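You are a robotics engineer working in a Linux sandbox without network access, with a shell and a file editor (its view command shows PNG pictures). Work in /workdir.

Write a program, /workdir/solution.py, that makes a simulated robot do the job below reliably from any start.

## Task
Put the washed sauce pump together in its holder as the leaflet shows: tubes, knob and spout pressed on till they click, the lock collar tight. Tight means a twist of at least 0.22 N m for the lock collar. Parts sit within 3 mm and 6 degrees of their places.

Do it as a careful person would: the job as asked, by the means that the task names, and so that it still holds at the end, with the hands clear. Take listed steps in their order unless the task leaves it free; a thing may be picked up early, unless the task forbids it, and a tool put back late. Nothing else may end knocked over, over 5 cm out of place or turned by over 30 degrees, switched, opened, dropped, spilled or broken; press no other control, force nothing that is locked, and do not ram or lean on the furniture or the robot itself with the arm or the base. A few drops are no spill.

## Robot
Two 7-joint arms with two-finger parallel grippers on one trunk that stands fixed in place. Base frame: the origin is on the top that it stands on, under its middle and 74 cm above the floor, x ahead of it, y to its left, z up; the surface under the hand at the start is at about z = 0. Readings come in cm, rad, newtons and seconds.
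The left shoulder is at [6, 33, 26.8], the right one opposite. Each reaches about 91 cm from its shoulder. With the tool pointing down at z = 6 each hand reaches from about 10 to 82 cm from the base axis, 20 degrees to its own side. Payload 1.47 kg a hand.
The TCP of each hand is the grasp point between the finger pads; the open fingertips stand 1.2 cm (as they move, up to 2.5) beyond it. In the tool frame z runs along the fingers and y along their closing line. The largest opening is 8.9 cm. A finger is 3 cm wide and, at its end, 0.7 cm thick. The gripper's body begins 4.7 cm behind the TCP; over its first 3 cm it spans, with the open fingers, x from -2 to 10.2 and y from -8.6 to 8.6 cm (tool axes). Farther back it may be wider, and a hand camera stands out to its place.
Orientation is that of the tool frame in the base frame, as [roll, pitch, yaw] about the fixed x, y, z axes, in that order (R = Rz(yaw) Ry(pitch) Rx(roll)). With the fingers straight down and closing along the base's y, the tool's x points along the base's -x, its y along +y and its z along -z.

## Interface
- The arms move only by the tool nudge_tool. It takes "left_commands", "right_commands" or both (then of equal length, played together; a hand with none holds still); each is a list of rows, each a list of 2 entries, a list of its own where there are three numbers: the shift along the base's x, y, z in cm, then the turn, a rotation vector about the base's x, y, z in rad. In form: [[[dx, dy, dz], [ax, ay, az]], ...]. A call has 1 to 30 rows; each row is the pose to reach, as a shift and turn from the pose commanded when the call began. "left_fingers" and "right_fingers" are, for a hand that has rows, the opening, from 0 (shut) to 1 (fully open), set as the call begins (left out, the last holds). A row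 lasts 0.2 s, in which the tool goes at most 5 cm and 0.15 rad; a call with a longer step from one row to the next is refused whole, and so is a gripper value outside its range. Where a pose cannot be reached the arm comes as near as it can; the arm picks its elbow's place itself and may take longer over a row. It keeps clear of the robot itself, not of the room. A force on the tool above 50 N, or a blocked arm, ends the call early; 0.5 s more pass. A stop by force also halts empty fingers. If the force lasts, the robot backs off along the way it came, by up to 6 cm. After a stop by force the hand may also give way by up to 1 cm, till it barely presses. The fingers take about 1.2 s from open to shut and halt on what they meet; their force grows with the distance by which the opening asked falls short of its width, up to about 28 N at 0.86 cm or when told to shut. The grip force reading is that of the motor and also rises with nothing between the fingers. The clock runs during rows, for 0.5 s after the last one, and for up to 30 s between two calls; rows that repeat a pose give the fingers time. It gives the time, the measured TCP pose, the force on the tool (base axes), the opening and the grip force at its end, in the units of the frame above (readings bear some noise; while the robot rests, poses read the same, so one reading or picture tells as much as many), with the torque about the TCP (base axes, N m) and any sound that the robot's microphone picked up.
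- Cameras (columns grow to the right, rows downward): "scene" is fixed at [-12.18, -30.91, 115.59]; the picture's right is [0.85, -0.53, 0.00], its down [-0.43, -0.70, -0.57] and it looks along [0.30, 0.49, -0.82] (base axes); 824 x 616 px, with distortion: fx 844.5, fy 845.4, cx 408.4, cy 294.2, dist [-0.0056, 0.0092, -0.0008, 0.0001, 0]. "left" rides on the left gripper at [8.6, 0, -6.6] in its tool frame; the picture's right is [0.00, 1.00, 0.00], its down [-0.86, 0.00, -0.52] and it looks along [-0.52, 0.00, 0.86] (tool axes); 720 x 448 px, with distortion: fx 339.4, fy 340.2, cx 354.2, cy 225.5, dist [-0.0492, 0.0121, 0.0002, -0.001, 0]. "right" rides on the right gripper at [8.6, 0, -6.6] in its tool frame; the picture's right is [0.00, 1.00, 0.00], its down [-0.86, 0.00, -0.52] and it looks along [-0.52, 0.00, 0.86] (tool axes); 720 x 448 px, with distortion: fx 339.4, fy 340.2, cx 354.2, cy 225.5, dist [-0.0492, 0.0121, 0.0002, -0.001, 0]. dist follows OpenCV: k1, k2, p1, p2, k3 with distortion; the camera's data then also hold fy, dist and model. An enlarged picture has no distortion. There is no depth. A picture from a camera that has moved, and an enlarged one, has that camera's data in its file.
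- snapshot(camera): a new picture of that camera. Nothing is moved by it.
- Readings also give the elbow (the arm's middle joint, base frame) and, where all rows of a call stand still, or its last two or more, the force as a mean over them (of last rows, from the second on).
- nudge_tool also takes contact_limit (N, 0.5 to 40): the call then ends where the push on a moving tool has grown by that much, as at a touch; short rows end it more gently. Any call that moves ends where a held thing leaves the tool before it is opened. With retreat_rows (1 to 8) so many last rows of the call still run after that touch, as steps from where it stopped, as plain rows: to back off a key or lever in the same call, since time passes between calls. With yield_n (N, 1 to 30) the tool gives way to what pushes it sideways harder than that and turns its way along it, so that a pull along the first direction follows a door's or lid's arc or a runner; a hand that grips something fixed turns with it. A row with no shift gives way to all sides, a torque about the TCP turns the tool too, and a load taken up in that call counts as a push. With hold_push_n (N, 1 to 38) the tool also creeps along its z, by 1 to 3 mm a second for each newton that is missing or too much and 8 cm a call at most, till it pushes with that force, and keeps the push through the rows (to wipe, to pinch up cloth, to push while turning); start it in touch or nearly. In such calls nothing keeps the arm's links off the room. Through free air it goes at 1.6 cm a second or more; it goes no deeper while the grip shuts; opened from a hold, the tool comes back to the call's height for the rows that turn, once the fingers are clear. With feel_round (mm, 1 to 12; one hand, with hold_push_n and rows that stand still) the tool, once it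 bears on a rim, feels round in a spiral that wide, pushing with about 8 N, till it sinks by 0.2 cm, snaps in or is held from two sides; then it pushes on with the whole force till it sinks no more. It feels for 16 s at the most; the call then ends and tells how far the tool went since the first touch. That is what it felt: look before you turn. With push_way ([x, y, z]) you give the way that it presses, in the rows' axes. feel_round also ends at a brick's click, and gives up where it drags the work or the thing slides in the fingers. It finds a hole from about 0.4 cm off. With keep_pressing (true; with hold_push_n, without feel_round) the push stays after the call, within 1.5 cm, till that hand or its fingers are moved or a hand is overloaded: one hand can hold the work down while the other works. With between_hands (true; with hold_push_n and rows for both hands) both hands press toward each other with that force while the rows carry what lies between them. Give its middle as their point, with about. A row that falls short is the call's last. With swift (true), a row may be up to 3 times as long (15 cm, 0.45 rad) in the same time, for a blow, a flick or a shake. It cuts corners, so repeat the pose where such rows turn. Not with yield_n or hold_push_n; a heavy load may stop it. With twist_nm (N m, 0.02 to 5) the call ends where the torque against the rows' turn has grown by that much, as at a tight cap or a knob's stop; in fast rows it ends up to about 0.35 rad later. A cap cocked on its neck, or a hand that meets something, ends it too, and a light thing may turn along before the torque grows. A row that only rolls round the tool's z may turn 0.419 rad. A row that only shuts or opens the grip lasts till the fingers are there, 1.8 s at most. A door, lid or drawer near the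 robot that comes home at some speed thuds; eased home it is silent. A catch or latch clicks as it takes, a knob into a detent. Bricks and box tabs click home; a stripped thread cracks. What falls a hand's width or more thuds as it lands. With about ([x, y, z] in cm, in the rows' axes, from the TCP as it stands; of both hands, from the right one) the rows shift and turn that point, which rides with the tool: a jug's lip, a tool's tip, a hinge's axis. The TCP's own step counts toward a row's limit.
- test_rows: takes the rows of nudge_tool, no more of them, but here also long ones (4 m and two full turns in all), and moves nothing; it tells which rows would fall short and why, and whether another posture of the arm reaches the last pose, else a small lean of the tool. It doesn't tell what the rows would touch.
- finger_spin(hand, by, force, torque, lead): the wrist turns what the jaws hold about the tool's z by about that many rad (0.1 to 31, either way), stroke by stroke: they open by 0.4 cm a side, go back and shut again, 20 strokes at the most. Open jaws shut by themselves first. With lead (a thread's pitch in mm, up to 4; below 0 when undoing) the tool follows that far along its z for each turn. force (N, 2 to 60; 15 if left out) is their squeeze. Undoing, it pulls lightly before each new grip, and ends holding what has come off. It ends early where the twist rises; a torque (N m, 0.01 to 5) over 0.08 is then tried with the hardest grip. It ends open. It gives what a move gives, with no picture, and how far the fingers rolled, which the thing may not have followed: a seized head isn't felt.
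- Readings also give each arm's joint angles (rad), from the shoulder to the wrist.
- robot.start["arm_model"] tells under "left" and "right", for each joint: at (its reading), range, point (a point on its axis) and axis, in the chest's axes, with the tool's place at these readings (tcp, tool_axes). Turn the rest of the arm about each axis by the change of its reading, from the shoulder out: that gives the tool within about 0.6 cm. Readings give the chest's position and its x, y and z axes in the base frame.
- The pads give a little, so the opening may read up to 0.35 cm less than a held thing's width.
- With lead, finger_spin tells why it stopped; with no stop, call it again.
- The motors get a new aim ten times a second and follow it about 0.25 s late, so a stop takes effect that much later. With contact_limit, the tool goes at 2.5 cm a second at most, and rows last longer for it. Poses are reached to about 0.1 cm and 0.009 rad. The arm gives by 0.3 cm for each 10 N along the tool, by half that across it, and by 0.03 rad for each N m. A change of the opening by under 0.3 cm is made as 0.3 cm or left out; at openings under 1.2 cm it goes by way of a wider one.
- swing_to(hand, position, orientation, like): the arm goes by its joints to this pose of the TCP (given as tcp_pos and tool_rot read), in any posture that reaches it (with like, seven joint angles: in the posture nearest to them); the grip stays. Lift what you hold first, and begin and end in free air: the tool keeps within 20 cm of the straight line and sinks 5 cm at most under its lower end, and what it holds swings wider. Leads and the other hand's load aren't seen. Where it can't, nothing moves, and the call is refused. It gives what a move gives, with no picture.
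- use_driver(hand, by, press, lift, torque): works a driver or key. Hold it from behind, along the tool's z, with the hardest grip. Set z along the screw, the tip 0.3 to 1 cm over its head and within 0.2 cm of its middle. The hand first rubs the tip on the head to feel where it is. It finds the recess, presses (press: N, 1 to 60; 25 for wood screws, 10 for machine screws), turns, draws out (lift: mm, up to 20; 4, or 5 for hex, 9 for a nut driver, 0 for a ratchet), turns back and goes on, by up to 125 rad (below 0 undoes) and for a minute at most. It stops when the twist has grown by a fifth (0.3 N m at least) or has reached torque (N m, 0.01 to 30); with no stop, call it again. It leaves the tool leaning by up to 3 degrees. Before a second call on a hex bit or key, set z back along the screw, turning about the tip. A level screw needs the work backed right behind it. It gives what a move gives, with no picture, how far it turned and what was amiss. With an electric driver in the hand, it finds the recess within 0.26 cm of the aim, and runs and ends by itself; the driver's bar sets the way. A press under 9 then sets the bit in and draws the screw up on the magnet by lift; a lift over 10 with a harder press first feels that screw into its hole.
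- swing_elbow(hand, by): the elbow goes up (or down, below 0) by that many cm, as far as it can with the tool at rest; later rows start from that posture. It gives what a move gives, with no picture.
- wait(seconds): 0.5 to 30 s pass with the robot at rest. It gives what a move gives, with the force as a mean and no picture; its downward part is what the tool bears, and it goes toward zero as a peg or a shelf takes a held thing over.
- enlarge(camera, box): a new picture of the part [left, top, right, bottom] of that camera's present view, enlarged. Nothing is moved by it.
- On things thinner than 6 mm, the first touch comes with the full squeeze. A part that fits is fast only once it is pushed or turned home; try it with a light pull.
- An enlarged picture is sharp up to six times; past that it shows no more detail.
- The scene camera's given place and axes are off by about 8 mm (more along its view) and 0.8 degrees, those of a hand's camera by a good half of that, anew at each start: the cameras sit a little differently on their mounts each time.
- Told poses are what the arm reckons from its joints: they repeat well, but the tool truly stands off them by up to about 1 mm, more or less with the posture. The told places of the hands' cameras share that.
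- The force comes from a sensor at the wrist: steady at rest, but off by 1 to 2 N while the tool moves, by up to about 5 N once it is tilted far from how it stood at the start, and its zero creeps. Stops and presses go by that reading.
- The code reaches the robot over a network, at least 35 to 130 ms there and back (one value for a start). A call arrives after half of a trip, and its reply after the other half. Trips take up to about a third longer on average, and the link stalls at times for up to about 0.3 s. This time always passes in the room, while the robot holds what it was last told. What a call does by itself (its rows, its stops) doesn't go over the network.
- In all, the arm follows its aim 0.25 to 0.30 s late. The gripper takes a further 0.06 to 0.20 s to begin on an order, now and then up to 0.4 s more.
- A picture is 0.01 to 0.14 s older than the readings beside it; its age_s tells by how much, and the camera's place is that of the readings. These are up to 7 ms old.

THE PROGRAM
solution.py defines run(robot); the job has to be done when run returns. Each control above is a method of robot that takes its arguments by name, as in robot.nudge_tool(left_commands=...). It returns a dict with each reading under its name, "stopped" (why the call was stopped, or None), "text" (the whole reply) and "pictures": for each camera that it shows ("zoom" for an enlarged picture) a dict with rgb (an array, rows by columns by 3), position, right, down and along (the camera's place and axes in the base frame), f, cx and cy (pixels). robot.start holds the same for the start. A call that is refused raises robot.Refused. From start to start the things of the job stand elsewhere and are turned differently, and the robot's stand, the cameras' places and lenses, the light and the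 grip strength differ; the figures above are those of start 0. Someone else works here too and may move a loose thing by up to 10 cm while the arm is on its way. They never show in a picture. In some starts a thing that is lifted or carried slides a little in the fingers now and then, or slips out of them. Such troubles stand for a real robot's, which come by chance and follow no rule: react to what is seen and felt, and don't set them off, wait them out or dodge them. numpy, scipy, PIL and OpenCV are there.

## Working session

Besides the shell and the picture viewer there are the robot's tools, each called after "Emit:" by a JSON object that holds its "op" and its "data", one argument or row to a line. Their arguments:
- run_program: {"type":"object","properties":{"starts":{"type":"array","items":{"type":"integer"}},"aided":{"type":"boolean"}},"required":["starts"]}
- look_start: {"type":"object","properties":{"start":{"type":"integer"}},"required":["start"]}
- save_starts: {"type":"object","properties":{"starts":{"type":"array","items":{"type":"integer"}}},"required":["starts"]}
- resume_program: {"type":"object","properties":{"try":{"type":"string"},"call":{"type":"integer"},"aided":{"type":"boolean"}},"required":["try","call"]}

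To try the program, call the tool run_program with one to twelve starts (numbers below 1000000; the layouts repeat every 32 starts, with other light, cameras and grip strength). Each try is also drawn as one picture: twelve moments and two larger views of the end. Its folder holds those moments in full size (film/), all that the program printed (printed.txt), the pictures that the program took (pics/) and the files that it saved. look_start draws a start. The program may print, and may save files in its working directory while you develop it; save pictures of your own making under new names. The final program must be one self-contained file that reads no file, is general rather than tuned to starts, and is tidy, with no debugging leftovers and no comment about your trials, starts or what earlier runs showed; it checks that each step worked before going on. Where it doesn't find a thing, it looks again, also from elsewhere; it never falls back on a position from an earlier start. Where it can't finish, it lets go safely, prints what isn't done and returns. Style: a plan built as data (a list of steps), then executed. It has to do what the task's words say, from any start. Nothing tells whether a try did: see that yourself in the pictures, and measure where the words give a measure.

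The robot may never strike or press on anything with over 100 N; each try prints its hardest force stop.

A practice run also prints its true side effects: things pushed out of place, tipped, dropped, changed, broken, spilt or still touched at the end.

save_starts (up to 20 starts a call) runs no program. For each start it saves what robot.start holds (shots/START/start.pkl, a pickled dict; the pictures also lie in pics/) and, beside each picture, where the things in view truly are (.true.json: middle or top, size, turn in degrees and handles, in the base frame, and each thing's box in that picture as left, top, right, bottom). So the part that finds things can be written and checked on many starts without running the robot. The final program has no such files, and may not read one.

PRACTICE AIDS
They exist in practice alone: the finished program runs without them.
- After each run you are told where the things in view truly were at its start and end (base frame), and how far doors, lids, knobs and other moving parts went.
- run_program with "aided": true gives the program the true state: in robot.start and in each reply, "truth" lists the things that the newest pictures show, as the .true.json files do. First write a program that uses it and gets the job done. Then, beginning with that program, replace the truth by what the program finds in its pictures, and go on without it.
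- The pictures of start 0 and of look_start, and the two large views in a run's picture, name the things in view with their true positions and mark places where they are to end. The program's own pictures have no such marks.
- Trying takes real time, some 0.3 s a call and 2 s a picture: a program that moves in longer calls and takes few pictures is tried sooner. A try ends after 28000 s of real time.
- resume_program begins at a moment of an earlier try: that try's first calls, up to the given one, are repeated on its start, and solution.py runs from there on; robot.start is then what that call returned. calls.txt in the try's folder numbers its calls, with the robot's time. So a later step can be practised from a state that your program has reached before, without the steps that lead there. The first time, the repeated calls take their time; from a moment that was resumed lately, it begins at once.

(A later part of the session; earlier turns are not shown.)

View /workdir/runs/023_start174/film.png

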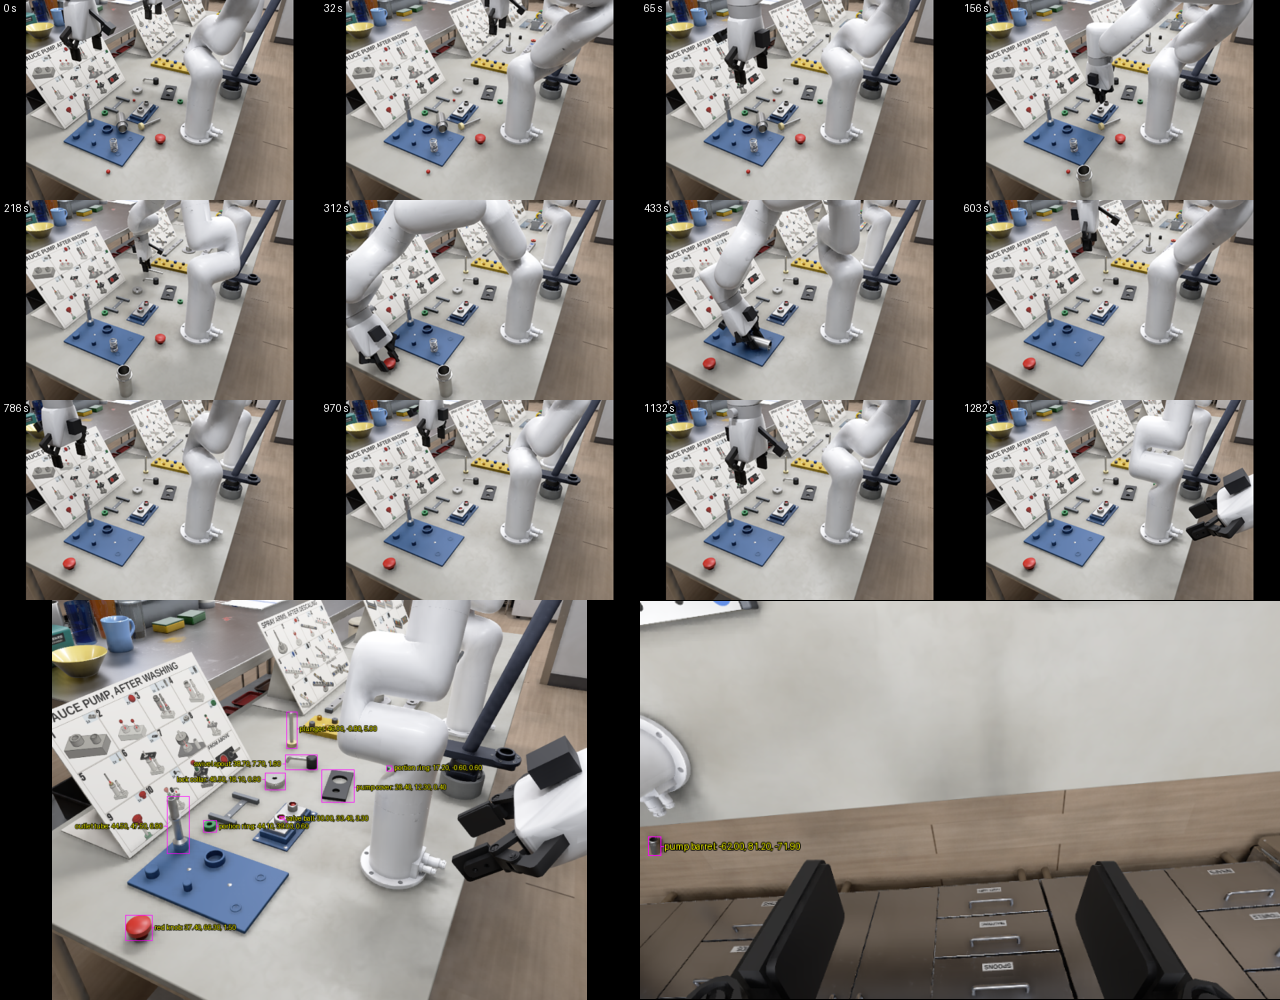

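```bash
cd /workdir; ls; wc -l src/*.py dev/*.py; cat dev/harness.py; cat dev/build.sh
```

```text
__pycache__
dev
pics
runs
shots
solution.py
src
start0
   131 src/a_geometry.py
   261 src/b_shapes.py
   355 src/c_arm.py
   377 src/d_vision.py
   227 src/e_scene.py
   404 src/f_handling.py
   413 src/g_building.py
    31 src/h_plan.py
    23 dev/armfit.py
    49 dev/ba0.py
    92 dev/base0.py
    26 dev/chk.py
    14 dev/collect.py
     6 dev/data.py
    36 dev/dims.py
    65 dev/drops.py
    22 dev/e1.py
    23 dev/e2.py
    17 dev/e3.py
    10 dev/e4.py
    15 dev/e5.py
     8 dev/edit.py
    14 dev/fin.py
    26 dev/findtest.py
    87 dev/harness.py
     5 dev/lib.py
    38 dev/meas.py
    26 dev/meas2.py
    81 dev/mech.py
    14 dev/montage.py
    34 dev/plantest.py
    29 dev/proto.py
    33 dev/rec.py
    14 dev/res1.py
    27 dev/resume.py
     9 dev/scores.py
    17 dev/spoutyaw.py
    20 dev/sttest.py
    15 dev/sum.py
    22 dev/surv.py
    16 dev/synth.py
    12 dev/t1.py
     7 dev/td1.py
    12 dev/topdown.py
    84 dev/truthscene.py
    14 dev/tw.py
     6 dev/v1.py
     8 dev/v2.py
    24 dev/vis.py
    16 dev/x1.py
  3315 total


# ======== dev harness
import pickle,time,traceback
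np.set_printoptions(precision=2,suppress=True,linewidth=200)
NAMES={'valve ball':'ball','return spring':'spring','plunger':'plunger','pump cover':'cover','portion ring':'ring','outlet tube':'tube','lock collar':'collar','red knob':'knob','swivel spout':'spout','pump barrel':'barrel','valve foot':'foot'}
DEV=dict(log='log.txt',truth=[],spy=None)
def log(*a):
    with open(DEV['log'],'a') as f: print(*a,file=f)
def _pack(r):
    r=dict(r)
    if r.get('pictures'): r['pictures']={n:{**p,'rgb':cv2.imencode('.png',p['rgb'])[1]} for n,p in r['pictures'].items()}
    return r
class Spy:
    def __init__(s,robot,record=True):
        s.r=robot; s.start=robot.start; s.Refused=robot.Refused; s.n=0; DEV['spy']=s
        s.out=open('replies.pkl','wb') if record else None
        if s.out: pickle.dump(_pack(robot.start),s.out)
    def __getattr__(s,name):
        def f(**k):
            s.n+=1
            try: r=getattr(s.r,name)(**k)
            except s.r.Refused as e:
                if s.out: pickle.dump((name,str(e)),s.out); s.out.flush()
                log(s.n,name,'REFUSED',str(e)[:200]); raise
            if s.out: pickle.dump((name,_pack(r)),s.out); s.out.flush()
            if r.get('truth'): DEV['truth']=r['truth']
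            h='right' if 'right_commands' in k or k.get('hand')=='right' else 'left'
            opt=' '.join(f"{a.split('_')[-1]}={round(b,2) if isinstance(b,float) else b}" for a,b in k.items() if 'commands' not in a and a not in('position','orientation','like','hand'))
            if name=='wait': pass
            elif h+'_tcp_pos' in r:
                extra={a:str(b)[:80] for a,b in r.items() if a not in('stopped','text','t','truth','pictures','chest position','chest axes') and not a.startswith(('left_','right_')) and 'joints allow' not in a and 'so far' not in a and 'stopped in' not in a}
                st=(r['stopped'] or '').replace('the force on the tool changed by as much as was asked','touch').replace('stopped in ','').replace(' (left hand)','').split(';')[0][:70]
                log(s.n,f"t{r['t']:.0f}",name[:2]+h[0],len(k.get(h+'_commands',())),opt,'p',*r[h+'_tcp_pos'],'r',*r[h+'_tool_rot'],'F',*r[h+'_force'],'M',*r[h+'_wrist_torque'],'w',r[h+'_grip_width'],st,extra or '')
            elif name=='test_rows':
                if 'every row' not in r['text']: log(s.n,'test',h,r['text'][:200].replace('\n',' '))
            else: log(s.n,name,opt)
            return r
        return f
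def _vs(thing):
    c=[t for t in DEV['truth'] if NAMES.get(t['name'])==thing.kind]
    s=f"{thing.middle} lean {np.degrees(lean(thing.T)):.1f}"
    if not c: return s
    t=min(c,key=lambda t:np.linalg.norm(t['centre']-thing.middle))
    return s+f" err {thing.middle-t['centre']} tilt {t['tilt']}"
def _wrap(owner,name,after):
    old=getattr(owner,name)
    def new(*a,**k):
        r=old(*a,**k); after(r,*a,**k); return r
    setattr(owner,name,new)
_search,_fit=search,fit
def search(kind,*a):
    DEV['quiet']=True; th,sc=_search(kind,*a); DEV['quiet']=False
    log('  SEARCH',kind,f'{sc:.2f}',th and _vs(th)); return th,sc
def fit(thing,views,slack,*a,**k):
    T0=thing.T; m0=thing.middle; q=_fit(thing,views,slack,*a,**k)
    if len(views)==1 and np.any(slack): log('  fit',thing.kind,f'q {q:.2f} moved',thing.middle-m0,np.degrees(turn_between(T0,thing.T)).round(1),'at',_vs(thing))
    return q
_wrap(Scene,'shown',lambda r,s,p,v:log('  shown',p.kind,f'{r[0]:.2f} sight {r[1]:.2f} views {len(v)}'))
_wrap(Scene,'calibrate',lambda r,s,v:log('  CALIB',r,len(v),s.station.T[:3,3],s.mount_error[:3,3],len(s.leaflets)))
_wrap(Handler,'approach',lambda r,s,p,fit_:log('  APPROACH',p.kind,fit_,r and f'w {r.width:.1f} open {r.opening:.1f} tilt {np.degrees(np.pi-lean(p.T@r.T)):.0f}'))
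_wrap(Builder,'lower',lambda r,s,st,*a:log('  LOWER',st.part,r,f'height {s.height(st):.2f}','held',s.arm.held.T[:2,3],'trim',s.trim))
_wrap(Builder,'line_up',lambda r,s,st:log('  LINEUP',st.part,s.trim,'held',s.arm.held.T[:3,3],'targets',*[(s.way(st,m+.3)@s.arm.load.T)[:2,3] for _,m in st.onto],'load y',round(s.arm.load.T[1,3],2)))
_carry=Builder.carry_out
def _carry_out(s,step):
    DEV['step']=step.action+' '+step.part; log(f'== {step.action} {step.part} call {DEV["spy"].n} cpu {time.process_time():.0f}'); return _carry(s,step)
Builder.carry_out=_carry_out
_print=print
def print(*a,**k):
    if 'file' in k: return _print(*a,**k)
    log('!!',*a); _print(*a)
_run=run
def run(robot):
    try: _run(Spy(robot))
    except Exception: log('CRASH',traceback.format_exc()); raise
    log(f'END cpu {time.process_time():.0f}')
def _dump(view,s,*a,**k):
    with open(DEV.get('states','states.pkl'),'ab') as f:
        pickle.dump(dict(n=DEV['spy'].n,parts={n:(p.kind,p.T) for n,p in s.parts.items()},built=set(s.built),station=s.station.T,foot=s.foot.T,leaflets=[l.T for l in s.leaflets],
                         load=s.arm.load and (s.arm.load.kind,s.arm.load.T),mount_error=s.mount_error.copy(),step=DEV.get('step'),aim=s.arm.aim),f)
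_wrap(Scene,'picture',_dump)
_tool_for=Builder.tool_for
def _skew(s,step,height):   # TEST: put the spout on askew
    T=_tool_for(s,step,height)
    return turned(T,0.15*UP,s.scene.seat(step.part)[:3,3]) if step.part=='spout' and SKEW else T
Builder.tool_for=_skew
SKEW=True
cd /workdir; cat src/[a-z]_*.py dev/harness.py > solution.py; python -m py_compile solution.py && python -m pyflakes solution.py 2>/dev/null | grep -v redefinition | head
```

```bash
cd /workdir; cat src/a_*.py src/b_*.py
```

```text
"""Puts the sauce pump together in its holder.

The job is the list PLAN at the end of the file.  Things are found by fitting their known
shapes to the hand cameras' pictures, grasps and ways are checked against a height map of
what was found, and every step is checked before the next one begins.
Lengths are in cm, angles in rad, forces in N; poses are 4 x 4 matrices in the base frame.
"""
import functools
import itertools
from collections import Counter
from dataclasses import dataclass

import cv2
import numpy as np
from scipy.spatial import ConvexHull
from scipy.spatial.transform import Rotation

cv2.setNumThreads(1)
UP = np.array([0.0, 0.0, 1.0])
RANDOM = np.random.default_rng(0)
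ROUND = np.radians(np.arange(0, 360, 15))


class Trouble(Exception):
    """A try at something did not work."""


# ---------------------------------------------------------------- poses

def unit(v):
    v = np.asarray(v)
    return v / (np.sqrt(np.einsum("...k,...k", v, v))[..., None] + 1e-9)


def rotation(vector):
    return Rotation.from_rotvec(np.reshape(vector, (-1, 3))).as_matrix().reshape(np.shape(vector) + (3,))


def turn_between(A, B):
    """The rotation vector that takes the orientation of A to that of B."""
    return Rotation.from_matrix(B[..., :3, :3] @ np.swapaxes(A[..., :3, :3], -1, -2)).as_rotvec()


def pose(position=(0, 0, 0), axes=np.eye(3)):
    position, axes = np.asarray(position, float), np.asarray(axes, float)
    T = np.zeros(np.broadcast_shapes(position.shape[:-1], axes.shape[:-2]) + (4, 4))
    T[..., :3, :3], T[..., :3, 3], T[..., 3, 3] = axes, position, 1
    return T


def inverse(T):
    return np.linalg.inv(T)


def apply(T, points):
    """Points (m, 3) under one pose or under a stack of poses."""
    return points @ np.swapaxes(T[..., :3, :3], -1, -2) + T[..., None, :3, 3]


def local(T, points):
    """Points in the frame of a pose."""
    return (points - T[:3, 3]) @ T[:3, :3]


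def shifted(T, shift):
    return pose(T[..., :3, 3] + shift, T[..., :3, :3])


def turned(T, vector, about):
    """The pose turned by a rotation vector about a point."""
    R = rotation(vector)
    return pose(about + (R @ (T[..., :3, 3] - about)[..., None])[..., 0], R @ T[..., :3, :3])


def spin(angle):
    return rotation(np.multiply.outer(angle, UP))


def downward(yaw):
    """Tool axes with the fingers straight down and the camera toward the azimuth yaw."""
    return spin(yaw) @ np.diag([1.0, -1.0, -1.0])


def wrap(angle):
    return (angle + np.pi) % (2 * np.pi) - np.pi


def azimuth(v):
    return np.arctan2(v[..., 1], v[..., 0])


def lean(T):
    """The angle between a pose's z axis and the vertical."""
    return np.arccos(np.clip(T[..., 2, 2], -1, 1))


def tipping(a, b):
    """The shortest rotation vector from the direction a to the direction b."""
    return unit(np.cross(a, b) + [1e-7, 0, 0]) * np.arccos(np.clip(np.sum(a * b, -1, keepdims=True), -1, 1))


def steps(a, b, spacing):
    return np.linspace(a, b, 1 + max(1, int(np.ceil(np.linalg.norm(np.subtract(b, a)) / spacing))))


def middles(a, b, spacing):
    marks = steps(a, b, spacing)
    return (marks[1:] + marks[:-1]) / 2


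def circle(radius, spacing):
    """Unit vectors round z, as many as put points of that radius `spacing` apart."""
    angle = middles(0, 2 * np.pi, min(spacing / max(radius, 1e-3), 0.4))
    return np.c_[np.cos(angle), np.sin(angle), 0 * angle]


def largest(v):
    return np.maximum(np.maximum(v[..., 0], v[..., 1]), v[..., 2])


def corners_of(points):
    return points[ConvexHull(points).vertices]


def scatter(points, count):
    """So many of the points, spread evenly."""
    chosen, apart = [], np.linalg.norm(points - points.mean(0), axis=1)
    for k in range(count):
        chosen.append(points[apart.argmax()])
        apart = np.minimum(apart if k else np.inf, np.linalg.norm(points - chosen[-1], axis=1))
    return np.array(chosen)


# ---------------------------------------------------------------- shapes

EDGE_SPACING = 0.3
MARCH = middles(0, 1, 0.05)[:, None]      # where a ray is sampled on its way through a solid's box


class Lathe:
    """A body of revolution round z, given as rows of (z, outer radius, bore radius)."""

    def __init__(self, rows, colour=None, frame=pose()):
        self.z, self.outer, self.bore = np.array(rows, float).T
        self.z = self.z + 1e-6 * np.arange(len(rows))
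        self.colour, self.frame = colour, frame
        reach = self.outer.max()
        self.low, self.high = np.array([-reach, -reach, self.z[0]]), np.array([reach, reach, self.z[-1]])
        loop = np.r_[np.c_[self.outer, self.z], np.c_[self.bore, self.z][::-1]]
        self.loop = loop[np.linalg.norm(loop - np.roll(loop, 1, 0), axis=1) > 1e-3]

    def depth(self, p):
        """Positive inside the body."""
        r, z = np.hypot(p[..., 0], p[..., 1]), p[..., 2]
        bore = np.interp(z, self.z, self.bore)
        return np.minimum.reduce([np.interp(z, self.z, self.outer) - r, np.where(bore > 0, r - bore, 1),
                                  z - self.z[0], self.z[-1] - z])

    def skin(self, spacing):
        """Points of the surface and their normals."""
        found = []
        for a, b in zip(self.loop, np.roll(self.loop, -1, 0)):
            dr, dz = unit(b - a)
            for r, z in steps(a, b, spacing) if a[0] + b[0] > 0 else ():
                out = circle(r, spacing)
                found.append(np.stack([r * out + z * UP, dz * out - dr * UP], 1))
        return np.concatenate(found)

    def creases(self):
        """Points of the sharp edges: place, tangent and the normals of the two faces."""
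        found = []
        for a, (r, z), b in zip(np.roll(self.loop, 1, 0), self.loop, np.roll(self.loop, -1, 0)):
            before, after = unit([r, z] - a), unit(b - [r, z])
            if r > 0 and before @ after < 0.85 and before[0] * after[1] > before[1] * after[0]:
                out = circle(r, EDGE_SPACING)
                found.append(np.stack([r * out + z * UP, np.cross(UP, out), before[1] * out - before[0] * UP,
                                       after[1] * out - after[0] * UP], 1))
        return found

    def limbs(self):
        """Points of the axis where the wall is a cylinder: place, axis and signed radius."""
        return [(*z * UP, *UP, side * r) for r, r1, z0, z1 in zip(self.outer, self.outer[1:], self.z, self.z[1:])
                if r == r1 and z1 - z0 > 0.5 for z in middles(z0, z1, EDGE_SPACING) for side in (-1, 1)]


class Ball(Lathe):
    def __init__(self, radius, colour):
        angle = np.linspace(0, np.pi, 13)
        super().__init__(np.c_[radius * (1 - np.cos(angle)), radius * np.sin(angle).round(6), 0 * angle], colour)
        self.radius = radius

    def limbs(self):
        return [(*self.radius * UP, *way, self.radius) for way in circle(self.radius, EDGE_SPACING / 2)]


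class Block:
    """A box between two corners, with round holes (x, radius) along z."""

    def __init__(self, low, high, colour=None, frame=pose(), holes=()):
        self.low, self.high = np.minimum(low, high).astype(float), np.maximum(low, high).astype(float)
        self.colour, self.frame, self.holes = colour, frame, holes

    def depth(self, p):
        walls = [np.hypot(p[..., 0] - x, p[..., 1]) - r for x, r in self.holes]
        return np.minimum.reduce([-largest(np.maximum(self.low - p, p - self.high))] + walls)

    def skin(self, spacing):
        found = []
        for k, (side, corner) in itertools.product(range(3), ((-1, self.low), (1, self.high))):
            marks = [[corner[k]] if j == k else steps(self.low[j], self.high[j], spacing) for j in range(3)]
            p = np.stack(np.meshgrid(*marks), -1).reshape(-1, 3)
            found.append(np.stack([p, 0 * p + side * np.eye(3)[k]], 1)[self.depth(p) > -1e-6])
        return np.concatenate(found)

    def creases(self):
        found, axes, ends = [], np.eye(3), {-1: self.low, 1: self.high}
        for (i, j, k), a, b in itertools.product(((0, 1, 2), (1, 2, 0), (2, 0, 1)), ends, ends):
            along = middles(self.low[k], self.high[k], max(1.5 * EDGE_SPACING, np.ptp([self.low[k], self.high[k]]) / 40))
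            p = ends[a][i] * axes[i] + ends[b][j] * axes[j] + np.outer(along, axes[k])
            found.append(np.stack(np.broadcast_arrays(p, axes[k], a * axes[i], b * axes[j]), 1))
        for (x, r), side in itertools.product(self.holes, ends):
            out = circle(r, EDGE_SPACING)
            p = r * out + [x, 0, ends[side][2]]
            found.append(np.stack(np.broadcast_arrays(p, np.cross(UP, out), -out, side * UP), 1))
        return found

    def limbs(self):
        return []


class Shape:
    """A rigid thing made of solids."""

    def __init__(self, *solids):
        self.solids, self.skins = solids, {}
        creases, limbs = [np.zeros((0, 4, 3))], [np.zeros((0, 7))]
        for solid in solids:
            R, p = solid.frame[:3, :3], solid.frame[:3, 3]
            creases += [crease @ R.T + np.outer([1, 0, 0, 0], p) for crease in solid.creases()]
            limb = np.reshape(solid.limbs(), (-1, 7))
            limbs.append(np.c_[limb[:, :3] @ R.T + p, limb[:, 3:6] @ R.T, limb[:, 6]])
        self.creases, self.limbs = (RANDOM.permutation(np.concatenate(found)).astype(np.float32)
                                    for found in (creases, limbs))
        self.edge_count = len(self.creases) + len(self.limbs)
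        self.paints = [(s.colour, RANDOM.choice(apply(s.frame, s.skin(0.3)[:, 0]), 18).astype(np.float32))
                       for s in solids if s.colour]
        self.middle = (self.skin(1.0).min(0) + self.skin(1.0).max(0)) / 2
        self.reach = np.linalg.norm(self.skin(1.0) - self.middle, axis=1).max()

    def skin(self, spacing):
        """Points of the surface."""
        if spacing not in self.skins:
            self.skins[spacing] = np.concatenate([apply(s.frame, s.skin(spacing)[:, 0]) for s in self.solids])
        return self.skins[spacing]

    def depth(self, p):
        return np.max([s.depth(local(s.frame, p)) for s in self.solids], 0)

    def outline(self, eye, count=np.inf):
        """So many edge points as seen from eyes (n, 3): places, tangents and whether they face the eye."""
        share = min(1, count / self.edge_count)
        crease, limb = (points[:round(share * len(points))] for points in (self.creases, self.limbs))
        faces = [eye @ crease[:, k].T - np.sum(crease[:, 0] * crease[:, k], 1) for k in (2, 3)]
        sight = eye[:, None] - limb[:, :3]
        across = np.cross(limb[:, 3:6], sight)
        apart = np.sqrt(np.einsum("ijk,ijk->ij", across, across))[..., None] + 1e-6
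        across, sight = across / apart, unit(sight)
        rim = limb[:, :3] + limb[:, 6:] * across * (1 + np.minimum(0.5 * (limb[:, 6:] / apart) ** 2, 0.03))
        places = np.concatenate([np.broadcast_to(crease[:, 0], (len(eye), len(crease), 3)), rim], 1)
        tangents = np.concatenate([np.broadcast_to(crease[:, 1], (len(eye), len(crease), 3)),
                                   np.cross(sight, across)], 1)
        return places, tangents, np.c_[np.maximum(*faces) > 0, np.ones(rim.shape[:2], bool)]

    def trace(self, eye, rays, limit=np.inf):
        """How many of their lengths rays from the eye go until they meet this shape."""
        met = np.full(len(rays), np.inf)
        for solid in self.solids:
            start, ways = local(solid.frame, eye), rays @ solid.frame[:3, :3] + 1e-9
            a, b = (solid.low - start) / ways, (solid.high - start) / ways
            enter, leave = largest(np.minimum(a, b)).clip(0), -largest(-np.maximum(a, b)).clip(-limit)
            hit = np.flatnonzero(leave > enter)
            if len(hit):
                along = enter[hit] + MARCH * (leave - enter)[hit]
                inside = solid.depth(start + along[..., None] * ways[hit]) > 0.025
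                met[hit] = np.minimum(met[hit], np.where(inside, along, np.inf).min(0))
        return met


def post(x, y, rows, colour=None):
    return Lathe(rows, colour, pose((x, y, 0)))


def rod(start, end, radius, colour=None):
    way = np.subtract(end, start)
    return Lathe([(0, radius, 0), (np.linalg.norm(way), radius, 0)], colour,
                 pose(start, rotation(tipping(UP, unit(way)))))


# A part's frame lies in the middle of its lower end, with z up as it is built in.  The
# station's frame lies on the table under the foot's middle, with y toward the rack.
BIG, SMALL = (0.0, 2.0), (0.0, -3.0)
RACK = 0.8         # the height of the rack's top
LEAFLET_FACE = pose(axes=rotation([0, np.radians(20), 0]))
SHAPES = {
    "ball": Shape(Ball(0.65, "red")),
    "barrel": Shape(Lathe([(0, 1.8, 1.5), (7.7, 1.8, 1.5), (7.7, 2.2, 1.5), (7.9, 2.2, 1.5), (7.9, 1.8, 1.5),
                           (9.9, 1.8, 1.5)], "steel")),
    "tube": Shape(Lathe([(0, 1.4, 1.15), (2.0, 1.4, 1.15), (2.5, 0.8, 0.6), (7.6, 0.8, 0.6), (7.6, 1.2, 0.6),
                         (7.9, 1.2, 0.6), (7.9, 0.8, 0.6), (12, 0.8, 0.6)], "steel")),
    "spring": Shape(Lathe([(0, 1.2, 1.03), (4.5, 1.2, 1.03)], "coil")),
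    "plunger": Shape(Lathe([(0, 1.0, 0), (0.2, 1.45, 0), (1.2, 1.45, 0)], "yellow"),
                     Lathe([(1.2, 0.5, 0), (9.85, 0.5, 0), (10, 0.36, 0)], "steel")),
    "cover": Shape(Block((-6, -2.8, 0), (6, 2.8, 0.8), "black", holes=((-2, 1.88), (3, 0.88)))),
    "collar": Shape(Lathe([(0, 2.3, 1.85), (1.3, 2.3, 1.85), (1.3, 2.3, 0.6), (1.7, 2.3, 0.6)], "steel")),
    "ring": Shape(Lathe([(0, 1.3, 0.64), (1.2, 1.3, 0.64)], "green")),
    "knob": Shape(Lathe([(0, 1.1, 0.5), (1.6, 1.1, 0.5), (1.6, 1.9, 0), (2.5, 1.9, 0), (2.74, 1.3, 0),
                         (2.9, 0, 0)], "red")),
    "spout": Shape(Lathe([(0, 1.4, 0.85), (1.5, 1.4, 0.85), (1.5, 1.4, 0), (2.78, 1.4, 0), (3.1, 1.1, 0)], "black"),
                   rod((1.4, 0, 2.2), (5.7, 0, 2.2), 0.45, "steel"), rod((5.7, 0, 2.2), (6.7, 0, 1.05), 0.45, "steel")),
    "foot": Shape(Block((-2.47, -4.93, 0.4), (2.47, 4.93, 2.5)),
                  post(*BIG, [(2.6, 1.44, 0.83), (3.98, 1.44, 0.83), (4.1, 1.33, 0.83)]),
                  post(*SMALL, [(2.6, 1.09, 0.83), (3.98, 1.09, 0.83), (4.1, 0.97, 0.83)])),
    "station": Shape(Block((-4.05, -7.05, 0), (4.05, 7.05, 0.4), "blue"),
                     Block((-3.05, -5.55, 0.4), (3.05, 5.55, 1.8), "blue"),
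                     Block((-7.5, 12.5, 0), (17.5, 27.5, 0.8), "blue"),
                     post(6.5, 16, [(0.8, 1.9, 1.55), (2.3, 1.9, 1.55)]), post(6.5, 24, [(0.8, 0.65, 0), (2.3, 0.65, 0)]),
                     post(14.5, 16, [(0.8, 1.1, 0), (2.3, 1.1, 0)]), post(14.5, 24, [(0.8, 1.1, 0), (2.3, 1.1, 0)]),
                     Block((9.6, 4, 0), (16.4, 5, 1.3)), Block((9.6, -5, 0), (16.4, -4, 1.3)),
                     Block((12.1, -4, 0), (13.9, 4, 0.25))),
    "plates": Shape(Block((-4.04, -7.05, 0), (4.04, 7.05, 0.2), "blue"), Block((-7.5, 12.5, 0), (17.5, 27.5, 0.66), "blue")),
    "neighbour": Shape(Block((-9, -52, 0), (19, -40, 3.2))),
    "base": Shape(Lathe([(0, 6.3, 0), (1.2, 6.3, 0), (1.2, 4.7, 0), (14, 4.7, 0)])),
    "leaflet": Shape(Block((0, -21, 0), (0.1, 21, 28.2), frame=LEAFLET_FACE),
                     Block((0, -21, 0), (0.1, 21, 28.2), frame=pose((19.3, 0, 0), LEAFLET_FACE[:3, :3].T))),
    "mast": Shape(Lathe([(0, 5, 0), (9, 5, 0)]), Block((-10, -2.7, 9), (8.2, 2.7, 11.5))),
}


@dataclass(eq=False)
class Thing:
    """Something on the table: its kind and its pose."""
    kind: str
    T: np.ndarray

    @property
    def shape(self):
        return SHAPES[self.kind]

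    @property
    def middle(self):
        return self.T[:3, :3] @ self.shape.middle + self.T[:3, 3]

    def points(self, spacing):
        return apply(self.T, self.shape.skin(spacing))

    def trace(self, eye, rays, limit=np.inf):
        way, met = self.middle - eye, np.full(len(rays), np.inf)
        near = way @ way - (rays @ way) ** 2 / np.einsum("ij,ij->i", rays, rays) < self.shape.reach ** 2
        if near.any():
            met[near] = self.shape.trace(local(self.T, eye), rays[near] @ self.T[:3, :3], limit)
        return met


class Relief:
    """The heights of things as seen from above."""
    CELL, LOW, SIZE = 0.1, np.array([-16.0, -64.0]), (1024, 1536)

    def __init__(self, things):
        points = np.concatenate([thing.points(0.14) for thing in things] + [np.zeros((1, 3))])
        self.maps = {0: np.zeros(self.SIZE, np.float32)}
        np.maximum.at(self.maps[0], self.cells(points, self.CELL, self.SIZE), points[:, 2].astype(np.float32))

    def cells(self, points, cell, size):
        return tuple(((points[..., k] - self.LOW[k]) / cell).astype(int).clip(0, size[k] - 1) for k in (0, 1))

    def top(self, points, radius):
        """The greatest height within about that radius of the points."""
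        pool = 2 ** max(0, int(np.log2(radius / self.CELL / 2.5)))
        if radius not in self.maps:
            coarse = cv2.dilate(self.maps[0], np.ones((pool, pool)), anchor=(0, 0))[::pool, ::pool]
            width = 1 + 2 * round(radius / self.CELL / pool)
            self.maps[radius] = cv2.dilate(coarse, cv2.getStructuringElement(cv2.MORPH_ELLIPSE, (width, width)))
        return self.maps[radius][self.cells(points, self.CELL * pool, self.maps[radius].shape)]

    def distance(self, points):
        """How far points are from the nearest thing, as seen from above."""
        free = cv2.dilate(self.maps[0], np.ones((3, 3))) == 0
        return self.CELL * cv2.distanceTransform(free.astype(np.uint8), cv2.DIST_L2, 3)[self.cells(points, self.CELL, self.SIZE)]

    def gap(self, points, radius):
        """The least height of each set of points (..., m, 3) over what lies within the radius."""
        return (points[..., 2] - self.top(points, radius)).min(-1)
```

```bash
cd /workdir; cat src/c_*.py
```

```text
# ---------------------------------------------------------------- the arms

WIDEST = 8.9
GATE = 30.0         # the height at which the hand swings by its joints
BERTH = 1.5         # the extra room that the arms leave between each other
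# Balls round the links of the left arm stretched upward: link, x, y, z from the shoulder, radius.
LINK_BALLS = np.array([
    (0, 0, 0, -27, 6.3), (0, 0, 0, -21, 5), (0, 0, 0, -16, 4.8), (1, 0, 0, -10, 4.8), (1, 0, 0, -5, 4.8),
    (1, 0, 0, 0, 5), (2, 0, -8.5, 0, 5), (2, 0, -8.5, 6, 4.4), (2, 0, -5, 12, 4.6), (2, 0, 0, 16, 5),
    (3, 1, 0, 22, 5), (3, 5.2, 0, 29.3, 5), (4, 5.2, 8, 29.3, 4.8), (4, 1, 7, 35, 4.4), (4, -2.5, 0, 41, 4.4),
    (5, -2.5, 0, 47, 4.2), (5, -2.5, 4.5, 53, 3.5), (5, -2.5, 7, 58, 3), (5, -2.5, 6.5, 63.5, 3.8),
    (6, -2.5, 0, 63.5, 4.2), (6, -10.1, 0, 64, 4.2), (6, -10.1, 0, 70, 4)])
# Balls round the gripper: x, y, z in the tool frame, radius.
HAND_BALLS = np.array([(0, 0, -14, 4.2), (0, -2, -8.5, 3.4), (0, 2, -8.5, 3.4), (8.8, 0, -8.5, 2.6),
                       (6, 0, -12, 1.8), (-4.5, 0, -10, 2), (0, -5.5, -5.5, 2), (0, 5.5, -5.5, 2),
                       (0, -2, -1, 1.7), (0, 2, -1, 1.7)])
# Balls round the pole between the arms and its head.
POLE_BALLS = np.r_[np.linspace((0, 0, 10, 3), (-12.7, 0, 51, 3), 12), np.linspace((-13, 0, 54, 4), (-17, 0, 70, 4), 5),
                   [(-12, 0, 80, 9)]]
HAND_BODY = (Block((-2.2, -5.1, -8), (2.8, 5.1, -4.7)), Block((-3.8, -5.1, -18), (3.8, 5.1, -8)),
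             Block((-5.8, -1.9, -12.2), (-3.3, 1.9, -8.1)), Block((3, -1.5, -13.8), (10, 1.5, -10)),
             Block((6.9, -2.3, -10.5), (10.8, 2.3, -5.8)))


def tip(width):
    """How far the fingertips stand beyond the TCP at this opening."""
    return np.sqrt(5.5 ** 2 - (width / 2 - 0.9) ** 2) - 3.0


def finger_blocks(width):
    """The fingers' plates and ribs at an opening, and the knuckles and links behind them."""
    y, z = width / 2, tip(width)
    near = [(1.6, y + 0.7, z - 4.3, z), (0.8, y + 1.4, z - 4.3, z - 1.1)]
    far = [(1.5, y + 2.1, z - 5.8, z - 4.3), (1.4, 5.3 + 0.39 * width, -8, -3.4)]
    return [[Block((-x, side * y, back), (x, side * out, front)) for x, out, back, front in group for side in (-1, 1)]
            for group in (near, far)]


def finger_shape(width):
    """The name of the fingers' shape at an opening."""
    name = f"fingers {width}"
    if name not in SHAPES:
        SHAPES[name] = Shape(*sum(finger_blocks(width), []))
    return name


class Hand:
    """Points of the gripper at an opening, and of what it holds, in the tool frame."""

    def __init__(self, width, load=np.zeros((0, 3))):
        near, far = finger_blocks(width)
        self.fingers = np.concatenate([block.skin(0.45)[:, 0] for block in near])
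        self.body = np.concatenate([block.skin(1.4)[:, 0] for block in (*far, *HAND_BODY)])
        self.bulk = np.concatenate([self.body, load] + [block.skin(1.4)[:, 0] for block in near])

    def clears(self, relief, tools, margin):
        """For each tool pose, whether the gripper can come straight down to it with this margin."""
        fits = relief.gap(apply(tools, self.fingers), margin) > 0.14
        fits[fits] = relief.gap(apply(tools[fits], self.body), margin + 0.6) > 0.4 + margin / 2
        return fits


class Arm:
    """One arm: its kinematics, its readings and its moves."""

    def __init__(self, rig, side):
        self.rig, self.side = rig, side
        model, chest = rig.readings["arm_model"][side], np.array(rig.readings["chest position"])
        self.at, (self.lowest, self.highest) = np.array(model["at"]), np.array(model["range"]).T
        self.pivots, self.axes = np.array(model["point"]) + chest, unit(model["axis"])
        self.crosses = np.cross(np.eye(3), self.axes[:, None])
        self.tcp = pose(model["tcp"] + chest, Rotation.from_matrix(np.transpose(model["tool_axes"])).as_matrix())
        self.shoulder = self.pivots[0]
        self.sign = np.sign(self.shoulder[1])
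        link = LINK_BALLS[:, 0].astype(int)
        stretched = inverse(self.frames(np.zeros((1, 7)))[0, link])
        centres = apply(stretched, (self.shoulder + LINK_BALLS[:, 1:4] * [1, self.sign, 1])[:, None])[:, 0]
        self.centres = np.r_[centres, apply(self.tcp, HAND_BALLS[:, :3])]
        self.link, self.radii = np.r_[link, [8] * len(HAND_BALLS)], np.r_[LINK_BALLS[:, 4], HAND_BALLS[:, 3]]
        self.pairs = np.nonzero(self.link[:, None] + 3 <= self.link)
        self.aim = self.tool        # the pose last commanded
        self.load = None            # the thing held, with its pose in the tool frame
        self.load_width = 0.0

    # -- readings

    def read(self, name):
        return np.array(self.rig.readings[f"{self.side}_{name}"])

    @property
    def tool(self):
        return pose(self.read("tcp_pos"), Rotation.from_euler("xyz", self.read("tool_rot")).as_matrix())

    @property
    def joints(self):
        return self.read("joint angles")

    @property
    def width(self):
        return float(self.read("grip_width"))

    @property
    def held(self):
        """The thing in the hand, with its pose in the base frame."""
        return Thing(self.load.kind, self.tool @ self.load.T)

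    @property
    def load_gone(self):
        return self.load is not None and self.width < self.load_width - 0.35

    @property
    def hand(self):
        return Hand(self.width, self.load.points(1.0)) if self.load else Hand(self.width)

    # -- kinematics

    def frames(self, q):
        """For postures (n, 7), how the base and each link have moved from the model's posture."""
        angle = (q - self.at)[..., None, None]
        R = np.eye(3) + np.sin(angle) * self.crosses + (1 - np.cos(angle)) * (self.crosses @ self.crosses)
        moves = pose(self.pivots - (R @ self.pivots[..., None])[..., 0], R)
        frames = np.tile(np.eye(4), (len(q), 8, 1, 1))
        for j in range(7):
            frames[:, j + 1] = frames[:, j] @ moves[:, j]
        return frames

    def solve(self, goals, q, rounds):
        """Postures near q for tool poses, and by how much they miss them."""
        for _ in range(rounds):
            frames = self.frames(q)
            tool, R = frames[:, 7] @ self.tcp, frames[:, :7, :3, :3]
            axes = (R @ self.axes[..., None])[..., 0]
            pivots = (R @ self.pivots[..., None])[..., 0] + frames[:, :7, :3, 3]
            error = np.c_[(goals[..., :3, 3] - tool[:, :3, 3]) / 30, turn_between(tool, goals)]
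            J = np.concatenate([np.cross(axes, tool[:, None, :3, 3] - pivots) / 30, axes], 2)
            change = (J @ np.linalg.solve(np.swapaxes(J, 1, 2) @ J + 5e-4 * np.eye(6), error[..., None]))[..., 0]
            change /= np.maximum(1, np.abs(change).max(1, keepdims=True) / 0.6)
            q = np.clip(q + change, self.lowest + 0.06, self.highest - 0.06)
        return q, np.linalg.norm(error, axis=1)

    def balls(self, q):
        frames = self.frames(q)[:, np.minimum(self.link, 7)]
        return (frames[..., :3, :3] @ self.centres[..., None])[..., 0] + frames[..., :3, 3]

    def room(self, q, relief):
        """For postures, the least distance of the arm from itself, the rest of the robot and the things."""
        balls, (i, j) = self.balls(q), self.pairs
        own = np.linalg.norm(balls[:, i] - balls[:, j], axis=2) - self.radii[i] - self.radii[j]
        others, radii = self.rig.balls_beside(self)
        beside = np.linalg.norm(balls[:, 6:, None] - others, axis=3) - self.radii[6:, None] - radii
        links = (self.link > 1) & (self.link < 8)
        above = balls[:, links, 2] - self.radii[links] - relief.top(balls[:, links], 6.0)
        return np.minimum.reduce([own.min(1), beside.min((1, 2)), above.min(1)])

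    def polar(self, tools):
        """Tool poses as distance from the shoulder, azimuth, height, roll and a vector of tilt."""
        out, tilt = tools[:, :3, 3] - self.shoulder, tipping(-UP, tools[:, :3, 2])
        around = azimuth(out)
        roll = wrap(azimuth((rotation(-tilt) @ tools[:, :3, :1])[..., 0]) - around)
        return np.c_[np.hypot(out[:, 0], out[:, 1]), around, tools[:, 2, 3], roll,
                     (spin(-around) @ tilt[..., None])[..., 0]]

    def from_polar(self, k):
        places = self.shoulder * [1, 1, 0] + np.c_[k[:, 0] * np.cos(k[:, 1]), k[:, 0] * np.sin(k[:, 1]), k[:, 2]]
        return pose(places, spin(k[:, 1]) @ rotation(k[:, 4:]) @ downward(k[:, 3]))

    def present_polar(self):
        """The commanded pose in polar form, with the roll counted as the wrist is wound."""
        k, wound = self.polar(self.aim[None])[0], self.sign * self.joints[6]
        k[3] = wound + wrap(k[3] - wound)
        return k

    def gates(self, k):
        """For polar poses, the like ones high over the table, and the plain postures there."""
        hang = max(0, self.load.points(1.0)[:, 2].max() - 2.5) if self.load else 0
        gates = np.clip(k, [29, -3, GATE + hang, -2.7, 0, 0, 0], [42, 3, GATE + hang, 2.7, 0, 0, 0])
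        seeds = [0, -0.5, 0, 2.2, 0, 1.35, 0] + self.sign * gates[:, [1, 0, 0, 0, 0, 0, 3]] * [-1, 0, 0, 0, 0, 0, 1]
        return gates, self.solve(self.from_polar(gates), seeds, 4)[0]

    def approaches(self, goals, relief):
        """For tool poses, what it costs to reach them from their gates, and the postures in which that ends."""
        ends = self.polar(goals)
        gates, q = self.gates(ends)
        for part in (0.2, 0.4, 0.6, 0.8, 0.9):
            q = self.solve(self.from_polar(gates + part * (ends - gates)), q, 2)[0]
        q, miss = self.solve(goals, q, 5)
        room, slack = self.room(q, relief), np.minimum(q - self.lowest, self.highest - q)
        cost = 0.6 * (4 - room).clip(0) + 4 * (0.35 - slack).clip(0).sum(1) + 3 * (0.4 - q[:, 5]).clip(0)
        return np.where((miss < 5e-3) & (room > 0.8) & (q[:, 5] > 0.15) & (slack[:, 6] > 0.09), cost, np.inf), q

    def follow(self, path, relief):
        """The posture in which the arm would end a path of tool poses, or None if it cannot follow."""
        passed = [self.joints]
        for goal in path:
            q, miss = self.solve(goal[None], passed[-1][None], 4)
            if miss[0] > 0.08 or np.abs(q[0] - passed[-1]).max() > 0.7:
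                return None
            passed.append(q[0])
        room = self.room(np.array(passed), relief)
        return passed[-1] if room.min() > min(0.5, room[0] - 0.5) else None

    # -- paths

    def line(self, start, *ends):
        """Tool poses a row apart along straight lines."""
        path = []
        for end in ends:
            shift, turn = end[:3, 3] - start[:3, 3], turn_between(start, end)
            parts = steps(0, 1, 1 / max(np.linalg.norm(shift) / 3.5, np.linalg.norm(turn) / 0.13, 1))[1:, None]
            path.extend(pose(start[:3, 3] + parts * shift, rotation(parts * turn) @ start[:3, :3]))
            start = end
        return path

    def crossing(self, end, relief, floor):
        """A path to a polar pose: up, round the shoulder over everything and no lower than floor, and down."""
        start = self.present_polar()
        change = end - start
        rows = max(np.linalg.norm([change[0], change[1] * max(start[0], end[0]), change[2]]) / 3.5,
                   (np.hypot(change[1] + change[3], np.linalg.norm(change[4:]))
                    + abs(change[1]) * max(np.linalg.norm(start[4:]), np.linalg.norm(end[4:]))) / 0.13, 1)
        arc = self.from_polar(start + steps(0, 1, 1 / rows)[:, None] * change)
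        goal, points = arc[-1].copy(), apply(arc, self.hand.bulk)
        needed = arc[:, 2, 3] + np.maximum(2 - relief.gap(points, 2.6), floor - points[..., 2].min(1))
        rising, falling = np.maximum.accumulate(needed), np.maximum.accumulate(needed[::-1])[::-1]
        apart = np.abs(np.arange(len(arc))[:, None] - np.arange(len(arc))).clip(1) - 1
        arc[:, 2, 3] = np.maximum(arc[:, 2, 3], (np.minimum(rising, falling) - 2.0 * apart).max(1))
        return self.line(self.aim, *arc, goal)

    # -- moves

    def rows(self, path):
        path = np.array(path)
        return np.stack([path[:, :3, 3] - self.aim[:3, 3], turn_between(self.aim, path)], 1).tolist()

    def can_run(self, path):
        path = path[::-1][::1 + (len(path) - 1) // 30][::-1]
        try:
            reply = self.rig.robot.test_rows(**{f"{self.side}_commands": self.rows(path)})
        except self.rig.robot.Refused:
            return False
        return "every row is in reach" in reply["text"]

    def run(self, path, width=None, **options):
        """Plays tool poses as rows; gives the reason if they were stopped."""
        if width is not None:
            options[f"{self.side}_fingers"] = float(np.clip(width / WIDEST, 0, 1))
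        for first in range(0, len(path), 30):
            part = path[first:first + 30]
            reply = self.rig.call("nudge_tool", **{f"{self.side}_commands": self.rows(part)}, **options)
            stopped = reply["stopped"] or (any("out of reach" in name for name in reply) and "out of reach")
            self.aim = self.tool if stopped else part[-1]
            self.check_load()
            if stopped:
                return stopped
        return None

    def move(self, *ends, **options):
        return self.run(self.line(self.aim, *ends), **options)

    def travel(self, path):
        """Plays a path through free air."""
        stopped = self.run(path)
        if stopped:
            raise Trouble(f"the {self.side} arm was stopped: {stopped}")

    def check_load(self):
        if self.load_gone:
            raise Trouble(f"the {self.load.kind} left the fingers")

    def fingers(self, width):
        self.run([self.aim], width)

    def settle(self, goal):
        """Takes out most of what the tool stands aside of a pose."""
        error = (goal - self.tool)[:3, 3]
        if np.linalg.norm(error[:2]) > 0.08:
            self.move(shifted(self.aim, 0.55 * error))

    def sink(self, goal, stride, limit):
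        """Goes to a pose in short rows, up to a touch; gives the reason if it was stopped."""
        return self.run(list(pose(steps(self.aim[:3, 3], goal[:3, 3], stride)[1:], goal[:3, :3])), contact_limit=limit)

    def rise(self, height):
        if height > 0.1:
            self.move(shifted(self.aim, height * UP))

    def cross(self, end, relief, onward=(), floor=0.0, like=None):
        """Goes to a polar pose if the arm can go on from there, and would end in a posture like the given one."""
        path = self.crossing(end, relief, floor)
        q = self.follow([*path, *onward], relief)
        if q is None or (like is not None and np.abs(q - like).max() > (1.5 if self.load else 0.75)):
            return False
        if not self.can_run([*path, *onward]):
            return False
        self.travel(path)
        return True

    def go(self, goal, relief, then=(), floor=0.0, opening=None):
        """Takes the tool to a pose from which it can go on through the poses `then`; False if it cannot."""
        costs, postures = self.approaches(np.array([goal, *then]), relief)
        if costs.max() == np.inf:
            return False
        if opening is not None and abs(opening - self.width) > 0.2:
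            self.rise(floor + 2.5 - self.aim[2, 3])
            self.fingers(opening)
        end, onward = self.polar(goal[None])[0], self.line(goal, *then)
        return (self.cross(end, relief, onward, floor, postures[-1])
                or (self.swing(end, relief) and self.cross(end, relief, onward, floor)))

    def swing(self, end, relief):
        """Rises and goes by the joints to the gate of a polar pose; False if that is not safe or not possible."""
        (here, there), (_, q) = self.gates(np.array([self.present_polar(), end]))
        if not self.cross(here, relief):
            self.rise(here[2] - self.aim[2, 3])
        tools = self.frames(np.linspace(self.joints, q, 25))[:, 7] @ self.tcp
        if relief.gap(apply(tools, self.hand.bulk), 2.6).min() < 1.5:
            return False
        return self.swing_to(q)

    def swing_to(self, q):
        """Goes by the joints to a posture; False if that is not possible."""
        goal = self.frames(q[None])[0, 7] @ self.tcp
        try:
            reply = self.rig.call("swing_to", hand=self.side, position=goal[:3, 3].tolist(), like=q.tolist(),
                                  orientation=Rotation.from_matrix(goal[:3, :3]).as_euler("xyz").tolist())
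        except Trouble:
            return False
        self.aim = self.tool if reply["stopped"] else goal
        self.check_load()
        return not reply["stopped"]


class Rig:
    """The robot with its latest readings."""

    def __init__(self, robot):
        self.robot, self.readings = robot, dict(robot.start)
        self.left, self.right = Arm(self, "left"), Arm(self, "right")
        self.first_pictures, self.heard = robot.start["pictures"], []

    def call(self, name, **arguments):
        try:
            reply = getattr(self.robot, name)(**arguments)
        except self.robot.Refused as refusal:
            raise Trouble(f"{name} was refused: {refusal}") from None
        self.readings.update(reply)
        self.heard.append(str(reply.get("heard") or ""))
        return reply

    def balls_beside(self, arm):
        """Centres and radii of balls round the other arm and the pole."""
        other = self.right if arm is self.left else self.left
        return np.r_[other.balls(other.joints[None])[0], POLE_BALLS[:, :3]], np.r_[other.radii + BERTH, POLE_BALLS[:, 3]]
```

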